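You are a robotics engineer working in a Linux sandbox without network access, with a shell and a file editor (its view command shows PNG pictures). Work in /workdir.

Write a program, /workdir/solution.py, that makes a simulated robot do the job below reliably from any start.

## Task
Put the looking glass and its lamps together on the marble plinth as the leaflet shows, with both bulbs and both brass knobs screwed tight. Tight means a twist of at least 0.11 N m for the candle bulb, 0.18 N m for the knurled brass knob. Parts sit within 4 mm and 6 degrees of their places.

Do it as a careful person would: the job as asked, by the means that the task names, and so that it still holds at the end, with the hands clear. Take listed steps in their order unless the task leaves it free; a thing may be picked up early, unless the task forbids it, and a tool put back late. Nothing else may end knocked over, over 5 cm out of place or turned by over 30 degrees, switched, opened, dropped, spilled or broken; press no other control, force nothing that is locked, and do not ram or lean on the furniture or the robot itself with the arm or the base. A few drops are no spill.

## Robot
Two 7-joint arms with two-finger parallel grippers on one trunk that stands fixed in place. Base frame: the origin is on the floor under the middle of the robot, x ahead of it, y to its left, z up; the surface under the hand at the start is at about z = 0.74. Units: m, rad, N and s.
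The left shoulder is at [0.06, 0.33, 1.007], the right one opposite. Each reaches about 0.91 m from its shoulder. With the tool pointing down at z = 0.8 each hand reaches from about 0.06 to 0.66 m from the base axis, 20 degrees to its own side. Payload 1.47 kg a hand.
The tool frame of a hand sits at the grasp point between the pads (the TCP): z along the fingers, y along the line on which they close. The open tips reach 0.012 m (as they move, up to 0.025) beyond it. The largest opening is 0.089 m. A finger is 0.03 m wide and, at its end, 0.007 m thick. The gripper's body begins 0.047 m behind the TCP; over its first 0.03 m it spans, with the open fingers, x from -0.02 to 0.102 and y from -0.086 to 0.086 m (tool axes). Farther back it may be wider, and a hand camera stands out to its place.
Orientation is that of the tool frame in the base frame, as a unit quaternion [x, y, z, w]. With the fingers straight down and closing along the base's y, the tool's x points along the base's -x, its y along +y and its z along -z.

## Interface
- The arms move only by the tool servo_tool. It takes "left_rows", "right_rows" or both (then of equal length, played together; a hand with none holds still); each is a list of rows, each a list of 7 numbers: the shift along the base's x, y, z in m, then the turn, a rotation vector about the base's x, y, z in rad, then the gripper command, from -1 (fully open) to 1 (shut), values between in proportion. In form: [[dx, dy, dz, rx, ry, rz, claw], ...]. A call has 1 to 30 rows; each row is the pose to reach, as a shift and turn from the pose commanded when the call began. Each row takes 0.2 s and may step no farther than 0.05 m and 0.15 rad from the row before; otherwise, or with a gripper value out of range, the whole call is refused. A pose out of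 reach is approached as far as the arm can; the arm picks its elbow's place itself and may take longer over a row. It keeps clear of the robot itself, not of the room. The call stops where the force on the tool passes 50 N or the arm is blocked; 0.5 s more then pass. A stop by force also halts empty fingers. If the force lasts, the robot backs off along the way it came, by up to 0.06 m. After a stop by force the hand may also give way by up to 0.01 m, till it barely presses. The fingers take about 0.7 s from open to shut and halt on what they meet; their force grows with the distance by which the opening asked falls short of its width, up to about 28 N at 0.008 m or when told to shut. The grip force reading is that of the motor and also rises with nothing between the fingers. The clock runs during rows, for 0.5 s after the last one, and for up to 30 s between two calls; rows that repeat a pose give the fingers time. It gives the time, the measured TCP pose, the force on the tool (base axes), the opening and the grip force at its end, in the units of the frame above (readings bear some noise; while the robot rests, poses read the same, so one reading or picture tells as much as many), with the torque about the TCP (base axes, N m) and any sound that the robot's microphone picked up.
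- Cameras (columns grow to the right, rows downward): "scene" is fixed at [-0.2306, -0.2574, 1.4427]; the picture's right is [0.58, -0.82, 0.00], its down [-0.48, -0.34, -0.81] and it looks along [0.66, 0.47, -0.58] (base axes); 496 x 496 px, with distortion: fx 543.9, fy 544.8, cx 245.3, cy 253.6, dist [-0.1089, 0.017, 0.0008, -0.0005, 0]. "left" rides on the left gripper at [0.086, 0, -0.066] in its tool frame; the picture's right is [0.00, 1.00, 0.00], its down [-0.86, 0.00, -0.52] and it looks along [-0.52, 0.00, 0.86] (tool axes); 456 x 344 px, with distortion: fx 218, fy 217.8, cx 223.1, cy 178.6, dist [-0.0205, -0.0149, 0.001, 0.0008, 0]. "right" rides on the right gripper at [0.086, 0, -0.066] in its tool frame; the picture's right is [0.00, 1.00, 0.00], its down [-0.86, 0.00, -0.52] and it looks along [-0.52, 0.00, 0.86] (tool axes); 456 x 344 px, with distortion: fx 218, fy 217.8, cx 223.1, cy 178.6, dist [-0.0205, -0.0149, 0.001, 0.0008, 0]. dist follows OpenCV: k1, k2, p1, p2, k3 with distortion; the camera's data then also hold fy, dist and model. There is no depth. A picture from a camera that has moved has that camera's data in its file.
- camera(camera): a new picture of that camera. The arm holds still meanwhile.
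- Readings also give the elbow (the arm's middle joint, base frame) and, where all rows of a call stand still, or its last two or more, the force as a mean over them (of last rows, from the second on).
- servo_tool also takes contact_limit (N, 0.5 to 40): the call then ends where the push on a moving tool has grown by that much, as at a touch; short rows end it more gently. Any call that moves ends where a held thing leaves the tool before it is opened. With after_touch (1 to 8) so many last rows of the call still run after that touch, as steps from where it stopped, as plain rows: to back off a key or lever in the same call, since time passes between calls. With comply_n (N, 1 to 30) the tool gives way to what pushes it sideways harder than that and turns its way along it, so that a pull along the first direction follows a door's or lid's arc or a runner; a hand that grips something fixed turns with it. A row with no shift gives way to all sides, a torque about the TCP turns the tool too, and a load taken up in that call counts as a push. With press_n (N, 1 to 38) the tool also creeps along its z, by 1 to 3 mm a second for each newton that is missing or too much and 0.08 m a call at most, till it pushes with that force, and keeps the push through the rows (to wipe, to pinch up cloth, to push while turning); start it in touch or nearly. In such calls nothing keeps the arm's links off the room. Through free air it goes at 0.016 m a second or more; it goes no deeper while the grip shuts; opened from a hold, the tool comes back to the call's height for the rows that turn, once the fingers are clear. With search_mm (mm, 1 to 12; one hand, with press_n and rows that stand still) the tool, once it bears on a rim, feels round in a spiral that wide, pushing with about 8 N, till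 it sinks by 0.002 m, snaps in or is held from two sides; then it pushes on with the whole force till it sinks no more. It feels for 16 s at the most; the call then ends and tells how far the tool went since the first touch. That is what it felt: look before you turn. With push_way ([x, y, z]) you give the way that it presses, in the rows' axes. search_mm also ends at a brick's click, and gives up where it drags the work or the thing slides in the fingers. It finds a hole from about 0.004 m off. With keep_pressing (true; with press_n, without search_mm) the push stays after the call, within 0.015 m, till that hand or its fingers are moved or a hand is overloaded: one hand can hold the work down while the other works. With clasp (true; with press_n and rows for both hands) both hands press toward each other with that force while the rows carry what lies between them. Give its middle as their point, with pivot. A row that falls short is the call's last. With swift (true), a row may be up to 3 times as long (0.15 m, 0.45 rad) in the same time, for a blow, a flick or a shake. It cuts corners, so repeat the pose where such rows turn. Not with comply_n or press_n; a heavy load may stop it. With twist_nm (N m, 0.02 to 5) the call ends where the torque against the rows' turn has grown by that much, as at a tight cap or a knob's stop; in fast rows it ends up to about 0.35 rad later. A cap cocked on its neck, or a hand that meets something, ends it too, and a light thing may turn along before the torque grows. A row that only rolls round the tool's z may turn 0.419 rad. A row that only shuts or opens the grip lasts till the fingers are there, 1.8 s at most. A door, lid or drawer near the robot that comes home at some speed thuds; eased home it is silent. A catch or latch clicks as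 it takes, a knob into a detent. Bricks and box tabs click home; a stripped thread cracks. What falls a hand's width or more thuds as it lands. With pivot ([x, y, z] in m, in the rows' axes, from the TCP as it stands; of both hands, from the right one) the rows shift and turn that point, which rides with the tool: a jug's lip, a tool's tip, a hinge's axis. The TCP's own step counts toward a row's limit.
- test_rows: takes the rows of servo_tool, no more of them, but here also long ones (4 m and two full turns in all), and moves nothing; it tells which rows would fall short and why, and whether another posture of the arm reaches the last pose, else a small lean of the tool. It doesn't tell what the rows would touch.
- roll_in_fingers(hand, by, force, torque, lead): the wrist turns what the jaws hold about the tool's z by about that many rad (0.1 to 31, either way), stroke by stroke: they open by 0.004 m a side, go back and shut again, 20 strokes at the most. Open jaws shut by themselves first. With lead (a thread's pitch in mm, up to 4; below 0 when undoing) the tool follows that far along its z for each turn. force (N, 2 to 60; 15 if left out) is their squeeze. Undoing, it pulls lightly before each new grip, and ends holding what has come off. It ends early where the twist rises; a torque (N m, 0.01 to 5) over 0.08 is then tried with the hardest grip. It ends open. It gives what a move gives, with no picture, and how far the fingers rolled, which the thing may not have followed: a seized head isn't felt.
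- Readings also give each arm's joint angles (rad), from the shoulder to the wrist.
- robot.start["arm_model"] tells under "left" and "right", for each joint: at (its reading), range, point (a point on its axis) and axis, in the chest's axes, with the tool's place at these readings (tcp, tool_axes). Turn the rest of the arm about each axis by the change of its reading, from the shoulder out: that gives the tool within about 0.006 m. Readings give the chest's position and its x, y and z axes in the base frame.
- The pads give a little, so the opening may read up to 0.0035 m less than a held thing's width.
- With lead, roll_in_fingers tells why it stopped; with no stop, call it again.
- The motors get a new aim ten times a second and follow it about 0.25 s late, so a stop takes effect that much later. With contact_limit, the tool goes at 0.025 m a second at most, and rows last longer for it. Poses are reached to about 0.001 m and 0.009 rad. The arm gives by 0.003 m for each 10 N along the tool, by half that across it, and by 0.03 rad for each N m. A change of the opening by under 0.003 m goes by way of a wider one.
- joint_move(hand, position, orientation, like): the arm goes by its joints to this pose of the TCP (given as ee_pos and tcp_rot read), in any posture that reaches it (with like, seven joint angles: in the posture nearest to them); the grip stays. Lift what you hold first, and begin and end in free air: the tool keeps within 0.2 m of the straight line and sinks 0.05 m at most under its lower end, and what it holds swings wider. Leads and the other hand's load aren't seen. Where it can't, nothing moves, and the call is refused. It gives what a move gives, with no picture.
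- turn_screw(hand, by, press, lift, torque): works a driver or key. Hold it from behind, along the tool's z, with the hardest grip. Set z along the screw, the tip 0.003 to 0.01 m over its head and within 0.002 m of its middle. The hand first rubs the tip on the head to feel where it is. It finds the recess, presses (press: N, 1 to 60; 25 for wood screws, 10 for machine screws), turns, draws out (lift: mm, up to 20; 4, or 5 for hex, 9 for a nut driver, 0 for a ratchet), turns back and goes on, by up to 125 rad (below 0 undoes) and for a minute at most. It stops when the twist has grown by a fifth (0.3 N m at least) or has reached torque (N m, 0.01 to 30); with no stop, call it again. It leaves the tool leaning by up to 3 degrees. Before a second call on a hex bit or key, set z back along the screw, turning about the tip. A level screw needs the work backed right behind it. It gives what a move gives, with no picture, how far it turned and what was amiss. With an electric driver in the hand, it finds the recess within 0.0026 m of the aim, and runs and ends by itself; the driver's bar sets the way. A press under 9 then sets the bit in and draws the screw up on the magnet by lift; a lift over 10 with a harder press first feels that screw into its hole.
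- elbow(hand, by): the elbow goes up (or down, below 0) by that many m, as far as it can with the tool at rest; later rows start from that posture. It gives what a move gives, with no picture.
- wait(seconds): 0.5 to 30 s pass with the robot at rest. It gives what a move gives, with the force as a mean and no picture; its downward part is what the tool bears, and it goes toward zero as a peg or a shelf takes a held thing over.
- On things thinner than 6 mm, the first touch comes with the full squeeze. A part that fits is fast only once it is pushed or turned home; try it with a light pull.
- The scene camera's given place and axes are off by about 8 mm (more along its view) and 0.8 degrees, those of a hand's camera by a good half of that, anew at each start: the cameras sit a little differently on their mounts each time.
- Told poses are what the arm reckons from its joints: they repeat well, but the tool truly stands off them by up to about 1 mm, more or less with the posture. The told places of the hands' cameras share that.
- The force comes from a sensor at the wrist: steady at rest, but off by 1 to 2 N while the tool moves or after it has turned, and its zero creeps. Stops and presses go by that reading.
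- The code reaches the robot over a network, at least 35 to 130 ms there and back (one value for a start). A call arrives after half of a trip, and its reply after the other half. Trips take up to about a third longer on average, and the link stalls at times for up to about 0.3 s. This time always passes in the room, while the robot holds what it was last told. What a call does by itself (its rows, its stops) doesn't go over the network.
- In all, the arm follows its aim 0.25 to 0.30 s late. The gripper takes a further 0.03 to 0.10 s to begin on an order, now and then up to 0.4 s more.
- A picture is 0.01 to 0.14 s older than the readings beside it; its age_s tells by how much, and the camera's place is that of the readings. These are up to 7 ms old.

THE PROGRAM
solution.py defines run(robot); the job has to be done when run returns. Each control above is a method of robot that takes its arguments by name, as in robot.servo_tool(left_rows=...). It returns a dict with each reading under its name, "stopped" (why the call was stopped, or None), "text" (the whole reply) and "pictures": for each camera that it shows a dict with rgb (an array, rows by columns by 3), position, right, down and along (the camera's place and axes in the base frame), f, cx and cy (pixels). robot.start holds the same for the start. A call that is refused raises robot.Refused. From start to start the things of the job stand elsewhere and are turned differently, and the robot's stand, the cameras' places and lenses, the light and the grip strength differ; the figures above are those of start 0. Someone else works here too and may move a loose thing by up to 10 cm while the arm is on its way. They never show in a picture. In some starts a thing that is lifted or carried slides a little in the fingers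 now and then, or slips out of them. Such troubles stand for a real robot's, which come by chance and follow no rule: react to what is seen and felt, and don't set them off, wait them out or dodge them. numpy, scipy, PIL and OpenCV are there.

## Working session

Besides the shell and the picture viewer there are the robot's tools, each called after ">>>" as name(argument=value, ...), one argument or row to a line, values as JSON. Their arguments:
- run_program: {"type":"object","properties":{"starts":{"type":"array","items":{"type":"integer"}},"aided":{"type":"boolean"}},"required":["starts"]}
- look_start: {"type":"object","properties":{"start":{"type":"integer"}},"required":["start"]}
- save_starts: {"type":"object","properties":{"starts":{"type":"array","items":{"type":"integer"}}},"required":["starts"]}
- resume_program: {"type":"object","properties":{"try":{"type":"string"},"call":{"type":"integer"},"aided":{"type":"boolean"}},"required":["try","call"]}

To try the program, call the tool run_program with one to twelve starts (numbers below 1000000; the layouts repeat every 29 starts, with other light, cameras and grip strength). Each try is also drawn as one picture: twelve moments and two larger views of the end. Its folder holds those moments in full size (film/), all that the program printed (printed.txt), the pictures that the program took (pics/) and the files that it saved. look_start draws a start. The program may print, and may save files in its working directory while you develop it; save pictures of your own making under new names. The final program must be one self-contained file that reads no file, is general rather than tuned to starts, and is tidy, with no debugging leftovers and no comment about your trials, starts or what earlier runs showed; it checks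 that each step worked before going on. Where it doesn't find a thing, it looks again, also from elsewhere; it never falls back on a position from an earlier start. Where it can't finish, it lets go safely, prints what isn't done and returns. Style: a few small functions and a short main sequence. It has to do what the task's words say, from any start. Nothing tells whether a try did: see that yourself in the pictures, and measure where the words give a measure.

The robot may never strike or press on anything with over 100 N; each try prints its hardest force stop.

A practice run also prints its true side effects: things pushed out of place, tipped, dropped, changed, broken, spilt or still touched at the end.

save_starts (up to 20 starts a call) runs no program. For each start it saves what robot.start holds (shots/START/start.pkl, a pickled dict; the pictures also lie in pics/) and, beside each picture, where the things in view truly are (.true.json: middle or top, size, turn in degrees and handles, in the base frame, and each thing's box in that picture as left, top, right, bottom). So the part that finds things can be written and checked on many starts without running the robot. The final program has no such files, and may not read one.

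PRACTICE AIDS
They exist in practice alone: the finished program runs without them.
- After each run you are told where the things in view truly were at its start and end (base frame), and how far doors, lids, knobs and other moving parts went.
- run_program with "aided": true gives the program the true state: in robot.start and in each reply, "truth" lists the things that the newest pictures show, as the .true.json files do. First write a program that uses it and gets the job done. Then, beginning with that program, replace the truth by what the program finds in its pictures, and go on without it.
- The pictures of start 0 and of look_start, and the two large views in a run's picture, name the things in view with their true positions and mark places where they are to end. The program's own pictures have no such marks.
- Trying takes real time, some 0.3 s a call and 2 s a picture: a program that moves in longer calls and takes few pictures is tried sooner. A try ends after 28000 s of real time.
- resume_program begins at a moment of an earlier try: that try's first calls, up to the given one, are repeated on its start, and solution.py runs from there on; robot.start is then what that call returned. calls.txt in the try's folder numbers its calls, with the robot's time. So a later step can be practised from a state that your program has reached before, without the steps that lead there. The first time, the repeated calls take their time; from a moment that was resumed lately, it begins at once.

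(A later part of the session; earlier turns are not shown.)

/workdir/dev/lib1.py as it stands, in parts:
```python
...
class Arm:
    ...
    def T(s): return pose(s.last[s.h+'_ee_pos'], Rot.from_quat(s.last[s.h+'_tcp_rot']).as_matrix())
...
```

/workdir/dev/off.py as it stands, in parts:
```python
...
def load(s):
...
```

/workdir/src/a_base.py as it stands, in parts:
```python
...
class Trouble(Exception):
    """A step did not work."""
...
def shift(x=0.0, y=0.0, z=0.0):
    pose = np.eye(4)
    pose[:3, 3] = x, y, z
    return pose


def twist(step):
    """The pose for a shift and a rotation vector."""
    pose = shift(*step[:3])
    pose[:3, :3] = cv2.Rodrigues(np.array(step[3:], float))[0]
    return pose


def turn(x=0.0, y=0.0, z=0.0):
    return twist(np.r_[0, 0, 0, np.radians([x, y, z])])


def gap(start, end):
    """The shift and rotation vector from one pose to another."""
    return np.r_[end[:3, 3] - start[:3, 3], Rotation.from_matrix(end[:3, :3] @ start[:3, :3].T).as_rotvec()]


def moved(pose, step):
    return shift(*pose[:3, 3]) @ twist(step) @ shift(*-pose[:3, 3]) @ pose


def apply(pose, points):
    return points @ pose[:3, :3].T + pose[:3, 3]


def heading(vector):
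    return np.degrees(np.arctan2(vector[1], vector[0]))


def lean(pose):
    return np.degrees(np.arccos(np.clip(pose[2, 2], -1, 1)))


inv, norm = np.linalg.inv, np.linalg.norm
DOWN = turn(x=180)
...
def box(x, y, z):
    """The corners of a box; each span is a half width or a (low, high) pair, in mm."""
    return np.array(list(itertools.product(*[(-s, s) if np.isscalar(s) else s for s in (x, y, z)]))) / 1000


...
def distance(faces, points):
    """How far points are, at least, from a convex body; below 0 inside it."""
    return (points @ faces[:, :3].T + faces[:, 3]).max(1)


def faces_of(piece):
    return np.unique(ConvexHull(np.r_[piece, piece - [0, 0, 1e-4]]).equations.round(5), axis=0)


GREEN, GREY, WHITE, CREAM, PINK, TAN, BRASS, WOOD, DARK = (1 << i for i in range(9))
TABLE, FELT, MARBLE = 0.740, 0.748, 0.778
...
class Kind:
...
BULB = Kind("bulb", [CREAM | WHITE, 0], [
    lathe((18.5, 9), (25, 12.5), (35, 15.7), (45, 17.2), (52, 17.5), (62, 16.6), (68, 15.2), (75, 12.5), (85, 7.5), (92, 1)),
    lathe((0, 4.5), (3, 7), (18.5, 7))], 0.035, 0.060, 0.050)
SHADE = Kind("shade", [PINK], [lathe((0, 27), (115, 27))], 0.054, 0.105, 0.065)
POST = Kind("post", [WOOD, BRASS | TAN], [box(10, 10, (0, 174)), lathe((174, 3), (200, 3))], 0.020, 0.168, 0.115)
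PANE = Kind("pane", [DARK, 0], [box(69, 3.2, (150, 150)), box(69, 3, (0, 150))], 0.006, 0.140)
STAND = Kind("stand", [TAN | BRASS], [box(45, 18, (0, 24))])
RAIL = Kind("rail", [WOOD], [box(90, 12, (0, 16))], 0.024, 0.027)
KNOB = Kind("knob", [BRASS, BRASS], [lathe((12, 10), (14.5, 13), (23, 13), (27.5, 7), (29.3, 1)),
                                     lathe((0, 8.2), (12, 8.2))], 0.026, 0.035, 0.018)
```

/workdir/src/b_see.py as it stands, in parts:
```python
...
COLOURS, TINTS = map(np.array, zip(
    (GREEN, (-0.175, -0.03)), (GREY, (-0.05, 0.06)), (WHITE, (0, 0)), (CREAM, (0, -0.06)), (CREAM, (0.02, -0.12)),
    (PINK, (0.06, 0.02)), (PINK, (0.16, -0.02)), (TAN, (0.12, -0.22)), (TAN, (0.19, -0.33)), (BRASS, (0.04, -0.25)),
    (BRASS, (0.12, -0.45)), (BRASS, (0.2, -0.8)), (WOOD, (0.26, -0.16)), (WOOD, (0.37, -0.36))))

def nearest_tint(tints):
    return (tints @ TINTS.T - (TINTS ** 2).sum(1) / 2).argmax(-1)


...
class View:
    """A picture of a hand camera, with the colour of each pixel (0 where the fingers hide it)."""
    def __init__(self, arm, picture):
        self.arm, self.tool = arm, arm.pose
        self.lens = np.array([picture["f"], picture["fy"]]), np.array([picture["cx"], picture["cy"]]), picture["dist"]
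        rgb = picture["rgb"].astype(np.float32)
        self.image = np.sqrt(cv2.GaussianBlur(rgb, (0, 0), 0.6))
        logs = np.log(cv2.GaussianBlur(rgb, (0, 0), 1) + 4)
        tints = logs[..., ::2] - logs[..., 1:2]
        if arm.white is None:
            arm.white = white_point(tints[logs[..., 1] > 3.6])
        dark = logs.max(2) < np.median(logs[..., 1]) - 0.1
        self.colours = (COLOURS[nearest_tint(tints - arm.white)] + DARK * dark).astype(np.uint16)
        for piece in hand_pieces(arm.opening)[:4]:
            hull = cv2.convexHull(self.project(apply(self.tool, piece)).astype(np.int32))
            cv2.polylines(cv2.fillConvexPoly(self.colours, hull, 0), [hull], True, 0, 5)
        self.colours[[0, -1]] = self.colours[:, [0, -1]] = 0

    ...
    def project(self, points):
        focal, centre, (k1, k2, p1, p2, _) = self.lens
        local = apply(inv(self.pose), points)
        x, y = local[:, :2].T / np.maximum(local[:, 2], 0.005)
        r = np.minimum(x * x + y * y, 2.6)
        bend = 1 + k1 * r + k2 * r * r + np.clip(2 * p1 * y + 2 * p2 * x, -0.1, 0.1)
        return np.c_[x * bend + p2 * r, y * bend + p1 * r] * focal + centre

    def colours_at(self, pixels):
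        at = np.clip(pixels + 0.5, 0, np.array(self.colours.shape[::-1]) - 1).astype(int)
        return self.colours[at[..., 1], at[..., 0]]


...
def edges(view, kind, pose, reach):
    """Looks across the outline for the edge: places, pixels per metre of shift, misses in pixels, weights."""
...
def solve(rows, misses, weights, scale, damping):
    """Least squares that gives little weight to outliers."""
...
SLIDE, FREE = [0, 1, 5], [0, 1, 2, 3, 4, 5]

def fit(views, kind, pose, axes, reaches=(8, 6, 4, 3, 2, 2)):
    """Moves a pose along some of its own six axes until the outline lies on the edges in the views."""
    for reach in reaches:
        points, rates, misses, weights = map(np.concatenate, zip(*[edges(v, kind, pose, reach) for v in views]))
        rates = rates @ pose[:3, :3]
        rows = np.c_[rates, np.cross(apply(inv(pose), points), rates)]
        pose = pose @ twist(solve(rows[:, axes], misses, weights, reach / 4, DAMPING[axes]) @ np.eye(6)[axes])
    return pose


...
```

View /workdir/v/a.jpg

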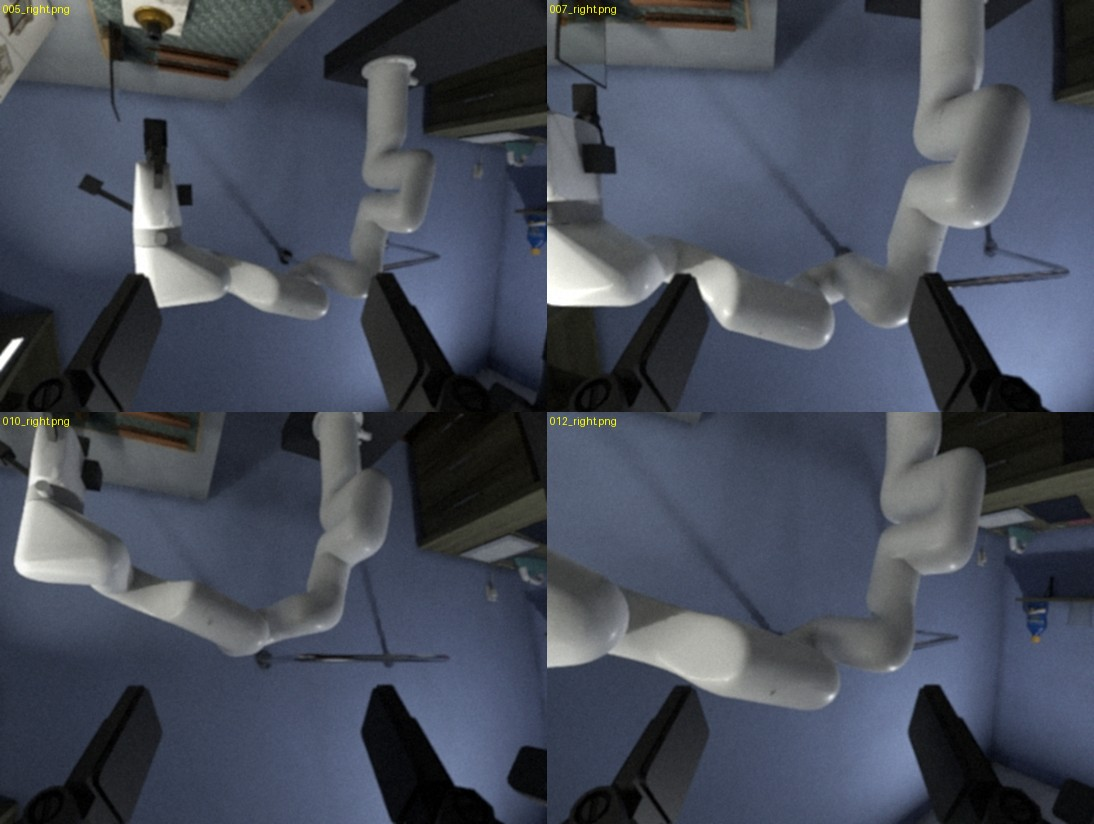

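```bash
cd /workdir && python - <<'E'
s=open('src/a_base.py').read()
s=s.replace("WOOD, DARK = (","WOOD, RUST = (")
s=s.replace('PANE = Kind("pane", [DARK, 0]','PANE = Kind("pane", [0, 0]')
s=s.replace("0.020, 0.168, 0.115)","0.020, 0.168, 0.090)")
s=s.replace("0.035, 0.060, 0.050)","0.035, 0.063, 0.052)")
s=s.replace("0.026, 0.035, 0.018)","0.026, 0.035, 0.020)\nROUND = BULB, SHADE, KNOB")
s=s.replace("return (points @ faces[:, :3].T + faces[:, 3]).max(1)","return (points @ faces[:, :3].T + faces[:, 3]).max(-1)")
open('src/a_base.py','w').write(s)

s=open('src/b_see.py').read()
s=s.replace("(WOOD, (0.37, -0.36))))","(WOOD, (0.37, -0.36)),\n    (RUST, (0.56, -0.36))))")
s=s.replace('''        dark = logs.max(2) < np.median(logs[..., 1]) - 0.1
        self.colours = (COLOURS[nearest_tint(tints - arm.white)] + DARK * dark).astype(np.uint16)
''','''        self.colours = COLOURS[nearest_tint(tints - arm.white)].astype(np.uint16)
''')
s=s.replace('''def fit(views, kind, pose, axes, reaches=(8, 6, 4, 3, 2, 2)):
    """Moves a pose along some of its own six axes until the outline lies on the edges in the views."""
    for reach in reaches:
        points, rates, misses, weights = map(np.concatenate, zip(*[edges(v, kind, pose, reach) for v in views]))''','''def fit(views, kind, pose, axes, reaches=(8, 6, 4, 3, 2, 2), offset=shift()):
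    """Moves a pose along some of its six axes until the outline of a thing, offset from it, lies on the edges."""
    for reach in reaches:
        points, rates, misses, weights = map(np.concatenate, zip(*[edges(v, kind, pose @ offset, reach) for v in views]))''')
s=s.replace("bounded += list((inner & ~outer)[seen])","bounded += list((inner & ~outer | (kind is PANE))[seen])")
open('src/b_see.py','w').write(s)
E
cat > src/c_find.py <<'E'


# ---------------------------------------------------------------- finding

CELL = 0.006


@dataclass(eq=False)
class Part:
    kind: Kind
    pose: np.ndarray
    score: float = 1

    @property
    def place(self):
        return apply(self.pose, self.kind.middle)[:2]

    @property
    def cloud(self):
        return apply(self.pose, self.kind.cloud)


def votes(views, low, high):
    """A grid of cells over the table between two corners, and the colour that each view shows at each."""
    grid = np.moveaxis(np.mgrid[low[0]:high[0]:CELL, low[1]:high[1]:CELL, 0.754:1.02:0.008], 0, -1)
    return grid, np.array([v.colours_at(v.project(grid.reshape(-1, 3))).reshape(grid.shape[:3]) for v in views])


def share(seen, colour):
    """From 0 to 1 for each cell: how well the views agree that it has this colour."""
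    return np.clip((seen & colour > 0).sum(0) / np.maximum((seen > 0).sum(0), 2.4) * 2.5 - 1.1, 0, 1)


def find_felt(grid, seen):
    """The side faces of the felt board."""
    green = ndimage.binary_closing(ndimage.binary_opening(share(seen, GREEN)[..., 0] > 0.5), iterations=5)
    patches = ndimage.label(green)[0]
    cells = grid[patches == np.bincount(patches[green]).argmax(), 0, :2]
    middle, (depth, width), yaw = cv2.minAreaRect(np.float32(cells))
    return faces_of(apply(shift(*middle) @ turn(z=yaw), box(500 * depth + 7, 500 * width + 7, 9000)))


def over_floor(felt, points):
    """The height of the lowest point over the felt or the table."""
    return (points[:, 2] - np.interp(distance(felt, points), [-0.005, 0.005], [FELT, TABLE])).min()


def rests(kind, yaws):
    """The ways in which a thing may stand or lie, its middle over the origin."""
    ways = [turn(z=yaw) for yaw in ([0] if kind in ROUND else yaws)]
    if kind.waist:
        ways += [turn(z=yaw) @ turn(y=90) for yaw in yaws]
    if kind is KNOB:
        ways.append(DOWN)
    floor = (TABLE + FELT) / 2
    return [shift(*-apply(way, kind.middle)[:2], floor - apply(way, kind.points)[:, 2].min()) @ way for way in ways]


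def blobs(grid, seen, kind):
    """Yields, best first, the places and yaws at which a patch of the thing's colour has its footprint."""
    best, yaws = np.zeros((2, *grid.shape[:2]))
    own = ndimage.white_tophat(share(seen, kind.colours[0]), (14, 14, 1))
    for yaw in range(0, 180, 9):
        for rest in rests(kind, [yaw]):
            body = apply(rest, kind.pieces[0])
            levels = abs(grid[0, 0, :, 2] - body[:, 2].mean()) < 0.005 + np.ptp(body[:, 2]) / 4
            inside = np.zeros((71, 71))
            for piece in kind.pieces[:kind.colours.count(kind.colours[0])]:
                cv2.fillConvexPoly(inside, cv2.convexHull((apply(rest, piece)[:, :2] / CELL + 35.5).astype(np.int32)), 1)
            around = cv2.dilate(inside, np.ones((7, 7))) - cv2.dilate(inside, np.ones((3, 3)))
            match = cv2.filter2D(own[..., levels].mean(2), -1, (inside / inside.sum() - around / around.sum()).T)
            yaws[match > best] = yaw
            best = np.maximum(best, match)
    while best.max() > 0.2:
        at = np.unravel_index(best.argmax(), best.shape)
        yield grid[at][0, :2], yaws[at]
        best[norm(grid[..., 0, :2] - grid[at][0, :2], axis=2) < 0.035] = 0


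def settle(views, felt, kind, pose):
    """Fits a part freely; if it is then nearly upright on the floor, it stands there truly upright."""
    pose = fit(views, kind, pose, FREE, (6, 4, 3, 2))
    height = over_floor(felt, pose[None, :3, 3])
    if lean(pose) < (25 if kind in (KNOB, RAIL) else 6) and abs(height) < 0.006:
        floor = min((TABLE, FELT), key=lambda z: abs(pose[2, 3] - 0.7 * height - z))
        pose = fit(views, kind, shift(*apply(pose, kind.middle)[:2], floor) @ turn(z=heading(pose[:, 0])), SLIDE, (4, 3, 2, 2))
    return Part(kind, pose, likeness(views, kind, pose) / (1 + (over_floor(felt, apply(pose, kind.points)) / 0.012) ** 2))


def best_part(views, felt, kind, place, yaw, guesses=()):
    """The likeliest way in which a thing may stand or lie near a place."""
    yaws = yaw + (np.array([-9, 0, 9]) if kind is PANE else np.arange(0, 360, {KNOB: 60, BULB: 90, POST: 180}.get(kind, 360)))
    point = np.array([[*place, MARBLE]])
    views = sorted(views, key=lambda v: norm(v.pose[:3, 3] - point) + (v.colours_at(v.project(point))[0] == 0))[:6]
    poses = [fit(views, kind, shift(*place) @ rest, [0, 1, 2, 5], (10, 7, 5)) for rest in rests(kind, yaws)]
    return max((settle(views, felt, kind, pose) for pose in [*guesses, *poses]), key=lambda p: p.score + 0.05 * (lean(p.pose) < 1))


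def find_parts(views, felt, grid, seen, kinds, expected, fixed):
    """The parts of these kinds that the views show on a grid, likeliest first and each clear of all others."""
    parts, found = [settle(views, felt, part.kind, part.pose) for part in expected], []
    for kind in kinds:
        seeds = itertools.islice(blobs(grid, seen, STAND if kind is PANE else kind), 8)
        parts += [best_part(views, felt, kind, *seed) for seed in seeds]
    for part in sorted(parts, key=lambda p: -p.score * (2 if p.kind is POST else 1)):
        if part.score > 0.3 and all(norm(other.cloud[:, :2] - part.place, axis=1).min() > 0.007 for other in fixed + found):
            found.append(part)
    return found


def face_groove(views, post):
    """Turns an upright post's frame so that its groove, the darkest of four notches in its top, is toward -y."""
    def brightness(pose):
        notch = apply(pose, box(2, (-8.5, -7), (174, 174)))
        return sum(cv2.remap(v.image, np.float32([v.project(notch)]), None, cv2.INTER_LINEAR).mean() for v in views)
    return min((post @ turn(z=yaw) for yaw in range(0, 360, 90)), key=brightness)
E
cat > src/d_arm.py <<'E'


# ---------------------------------------------------------------- arms

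FULL_OPENING, TRAVEL_HEIGHT = 0.0889, 1.05


class Arm:
    """One arm with its gripper and camera. `aim` is the pose last commanded, `load` the part held, in the tool frame."""

    def __init__(self, robot, side):
        self.robot, self.side, self.reply = robot, side, robot.start
        model, chest = robot.start["arm_model"][side], np.array(robot.start["chest axes"])
        self.zero, self.limits = np.array(model["at"]), np.array(model["range"]) + [0.06, -0.06]
        self.axes, self.pivots = model["axis"] @ chest, model["point"] @ chest + robot.start["chest position"]
        self.axes /= norm(self.axes, axis=1)[:, None]
        self.shoulder, self.outward = self.pivots[0], np.sign(self.pivots[0, 1])
        self.home = self.aim = self.pose
        self.mount = shift(0.0863, 0, -0.066) @ turn(y=-31.13) @ turn(z=90)
        self.claw, self.load, self.white = -1.0, None, None

    @property
    def pose(self):
        return twist([*self.reply[self.side + "_ee_pos"], *Rotation.from_quat(self.reply[self.side + "_tcp_rot"]).as_rotvec()])

    @property
    def opening(self):
        return self.reply[self.side + "_gripper_width"]

    def forward(self, joints):
        """The tool's pose and the joints' axes and pivots at these angles."""
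        link, axes, pivots = shift(), [], []
        for axis, pivot, angle in zip(self.axes, self.pivots, joints - self.zero):
            axes.append(link[:3, :3] @ axis)
            pivots.append(apply(link, pivot))
            link = link @ twist([*pivot, *axis * angle]) @ shift(*-pivot)
        return link @ self.home, np.array(axes), np.array(pivots)

    def inverse(self, pose, joints, locked):
        """Joint angles for a pose, from a guess and with one joint locked; None if the arm would be fully stretched."""
        for _ in range(30):
            tool, axes, pivots = self.forward(joints)
            miss = gap(tool, pose) * [1, 1, 1, 0.3, 0.3, 0.3]
            if norm(miss) < 3e-4:
                span = norm(pivots[3] - pivots[0]) + norm(pivots[5] - pivots[3])
                return joints if 0.3 < norm(pivots[5] - pivots[0]) < span - 0.008 and abs(joints[6]) < self.limits[6, 1] else None
            rates = np.c_[np.cross(axes, tool[:3, 3] - pivots), 0.3 * axes]
            rates[locked] = 0
            step = rates @ np.linalg.solve(rates.T @ rates + 1e-4 * np.eye(6), miss)
            joints = joints + step / max(1, abs(step[:6]).max() / 0.4)
            joints = np.r_[np.clip(joints[:6], *self.limits[:6].T), (joints[6] + np.pi) % (2 * np.pi) - np.pi]

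    def posture(self, pose):
        """Joint angles for a pose with the elbow up and, if it can be helped, not out to the side; or None."""
        wrist = apply(pose, np.array([0, 0, -0.25])) - self.shoulder
        if norm(wrist) > 0.73:
            return None
        guess = np.array([-np.radians(heading(wrist)), 0, 0, 1.9, 0, 1.2, 0])
        guess[6] = np.radians(heading((inv(self.forward(guess)[0]) @ pose)[:2, :2].dot([[1, 0], [0, 1]]).T.ravel() @ [[1, 0], [0, 1], [0, -1], [1, 0]]))
        joints = self.inverse(pose, guess, 2)
        if joints is not None and joints[0] * joints[1] * self.outward < 0:
            tucked = self.inverse(pose, joints[[2, 1, 0, 3, 4, 5, 6]], 0)
            return joints if tucked is None else tucked
        return joints

    def call(self, control, **arguments):
        """Runs a control and gives why it stopped, if it did."""
        try:
            self.reply = getattr(self.robot, control)(**arguments)
        except self.robot.Refused as refusal:
            raise Trouble(f"{control} was refused: {refusal}") from None
        if self.load and self.opening < self.load.kind.width / 2:
            lost, self.load, self.aim = self.load, None, self.pose
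            raise Trouble(f"the {lost.kind.name} slipped out of the fingers")
        return self.reply["stopped"]

    def glide(self, *poses, step=0.025, touch=None):
        """Moves straight through poses; with `touch`, only until the push grows by that many N. Tells if it did."""
        way = [self.aim]
        for pose in poses:
            start, whole = way[-1], gap(way[-1], pose)
            count = int(np.ceil(max(norm(whole[:3]), norm(whole[3:]) / 4) / step - 1e-3))
            way += [moved(start, whole * (i + 1) / count) for i in range(count)]
        for first in range(0, len(way) - 1, 30):
            rows = [[*gap(self.aim, pose).tolist(), self.claw] for pose in way[first + 1:first + 31]]
            stopped = self.call("servo_tool", **{self.side + "_rows": rows}, **{"contact_limit": touch} if touch else {})
            if not stopped:
                self.aim = way[first + len(rows)]
            elif "row's line" in stopped:
                start, end = way[first + int(re.search(r"row (\d+)", stopped)[1]) - 1:][:2]
                row = gap(start, end)
                along = gap(start, self.pose)[:3] @ row[:3] / (row[:3] @ row[:3] + 1e-12)
                self.aim = moved(start, np.r_[row[:3] * along, row[3:] * np.clip(along, 0, 1)])
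                return True
            else:
                self.aim = self.pose
                raise Trouble(stopped)
        return False

    def jump(self, pose, joints):
        """Goes to a pose by the joints."""
        stopped = self.call("joint_move", hand=self.side, position=pose[:3, 3].tolist(), like=joints.tolist(),
                            orientation=Rotation.from_matrix(pose[:3, :3]).as_quat().tolist())
        self.aim = self.pose if stopped else pose
        if stopped:
            raise Trouble(stopped)

    def within_reach(self, pose):
        """This pose, drawn toward the middle of the arm's range as far as need be; None if that is too far."""
        out = (pose[:3, 3] - self.shoulder) * [1, 1, 0]
        for pull in np.arange(0, 0.25, 0.015) * np.sign(0.5 - norm(out)) / norm(out):
            if self.posture(shift(*out * pull) @ pose) is not None:
                return shift(*out * pull) @ pose

    def climb(self, pose, height):
        """Poses from this one up to a height."""
        way = [pose]
        while way[-1][2, 3] < height - 0.001:
            way.append(self.within_reach(shift(z=min(0.05, height - way[-1][2, 3])) @ way[-1]))
            if way[-1] is None:
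                raise Trouble("the way up is out of reach")
        return way

    def travel(self, pose, height=TRAVEL_HEIGHT):
        """Goes up to a height, across, and down to a pose."""
        self.glide(*self.climb(self.aim, height))
        *way, top = self.climb(pose, height)
        joints = self.posture(top)
        if joints is None:
            raise Trouble("a pose is out of reach")
        halfway = (joints + self.reply[self.side + "_joint angles"]) / 2
        via = self.forward(halfway)[0]
        if via[2, 3] < height - 0.015:
            self.jump(self.climb(via, height)[-1], halfway)
        self.jump(top, joints)
        self.glide(*way[::-1])

    def park(self):
        rest = shift(0.45, 0.5 * self.outward, TRAVEL_HEIGHT + 0.03) @ DOWN
        if norm(gap(self.aim, rest)) > 0.01:
            self.travel(rest)

    def grip(self, opening):
        self.claw = max(1 - 2 * opening / FULL_OPENING, -1.0)
        self.call("servo_tool", **{self.side + "_rows": [[0.0] * 6 + [self.claw]]})

    def look(self):
        self.call("wait", seconds=0.5)
        return View(self, self.robot.camera(camera=self.side)["pictures"][self.side])

    def bring(self, *poses, **how):
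        """Glides so that the part held goes through these poses."""
        return self.glide(*[pose @ inv(self.load.pose) for pose in poses], **how)

    def let_go(self):
        kind, self.load = self.load.kind, None
        self.grip(kind.width + 0.005)
        self.grip(kind.gape)
E
cat > /tmp/k.py <<'E'
import sys; sys.path.insert(0,'/workdir/dev')
from off import *
st=pickle.load(open('/workdir/shots/3/start.pkl','rb'))
a=Arm(types.SimpleNamespace(start=st),'left')
for p,y,t in [((.5,.3,.9),0,0),((.3,.1,1.05),100,0),((.45,.57,.78),-120,0),((.685,.4,.89),90,0),((.35,.05,.8),90,60),((.35,.05,.8),180,60),((.35,.05,.8),-90,60),((.35,.05,1.1),90,60),((.35,.05,1.1),135,60),((.24,.33,.78),0,0),((.24,.33,1.1),0,0)]:
    t0=time.time(); P=shift(*p)@turn(z=y)@turn(y=t)@DOWN; q=a.posture(P); print(p,y,t,q,None if q is None else a.forward(q)[2][3],round(time.time()-t0,4))
E
python /tmp/k.py
```

```text
(0.5, 0.3, 0.9) 0 0 [ 0.    -0.011  0.069  2.258  0.001  0.895  0.067] [0.109 0.327 1.301] 0.0065
(0.3, 0.1, 1.05) 100 0 [ 0.    -0.625  0.572  2.26   0.325  1.434  2.18 ] [-0.075  0.302  1.271] 0.0033
(0.45, 0.57, 0.78) -120 0 [ 0.     0.332 -0.541  2.283  0.304  0.593 -2.866] [0.198 0.357 1.27 ] 0.0037
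(0.685, 0.4, 0.89) 90 0 [ 0.     0.615 -0.151  1.414  0.097  1.119  1.404] [0.272 0.338 1.217] 0.0027
(0.35, 0.05, 0.8) 90 60 None None 0.0045
(0.35, 0.05, 0.8) 180 60 None None 0.0044
(0.35, 0.05, 0.8) -90 60 [ 1.049  0.757  0.     1.638 -0.451  1.714 -0.35 ] [0.18  0.123 1.184] 0.0021
(0.35, 0.05, 1.1) 90 60 [ 0.    -0.618  0.237  2.506  1.248  1.285  1.35 ] [-0.068  0.318  1.276] 0.0043
(0.35, 0.05, 1.1) 135 60 None None 0.0024
(0.24, 0.33, 0.78) 0 0 None None 0.0102
(0.24, 0.33, 1.1) 0 0 [ 0.    -1.004  0.001  2.394  0.001  1.752 -0.   ] [-0.159  0.33   1.209] 0.0024
```

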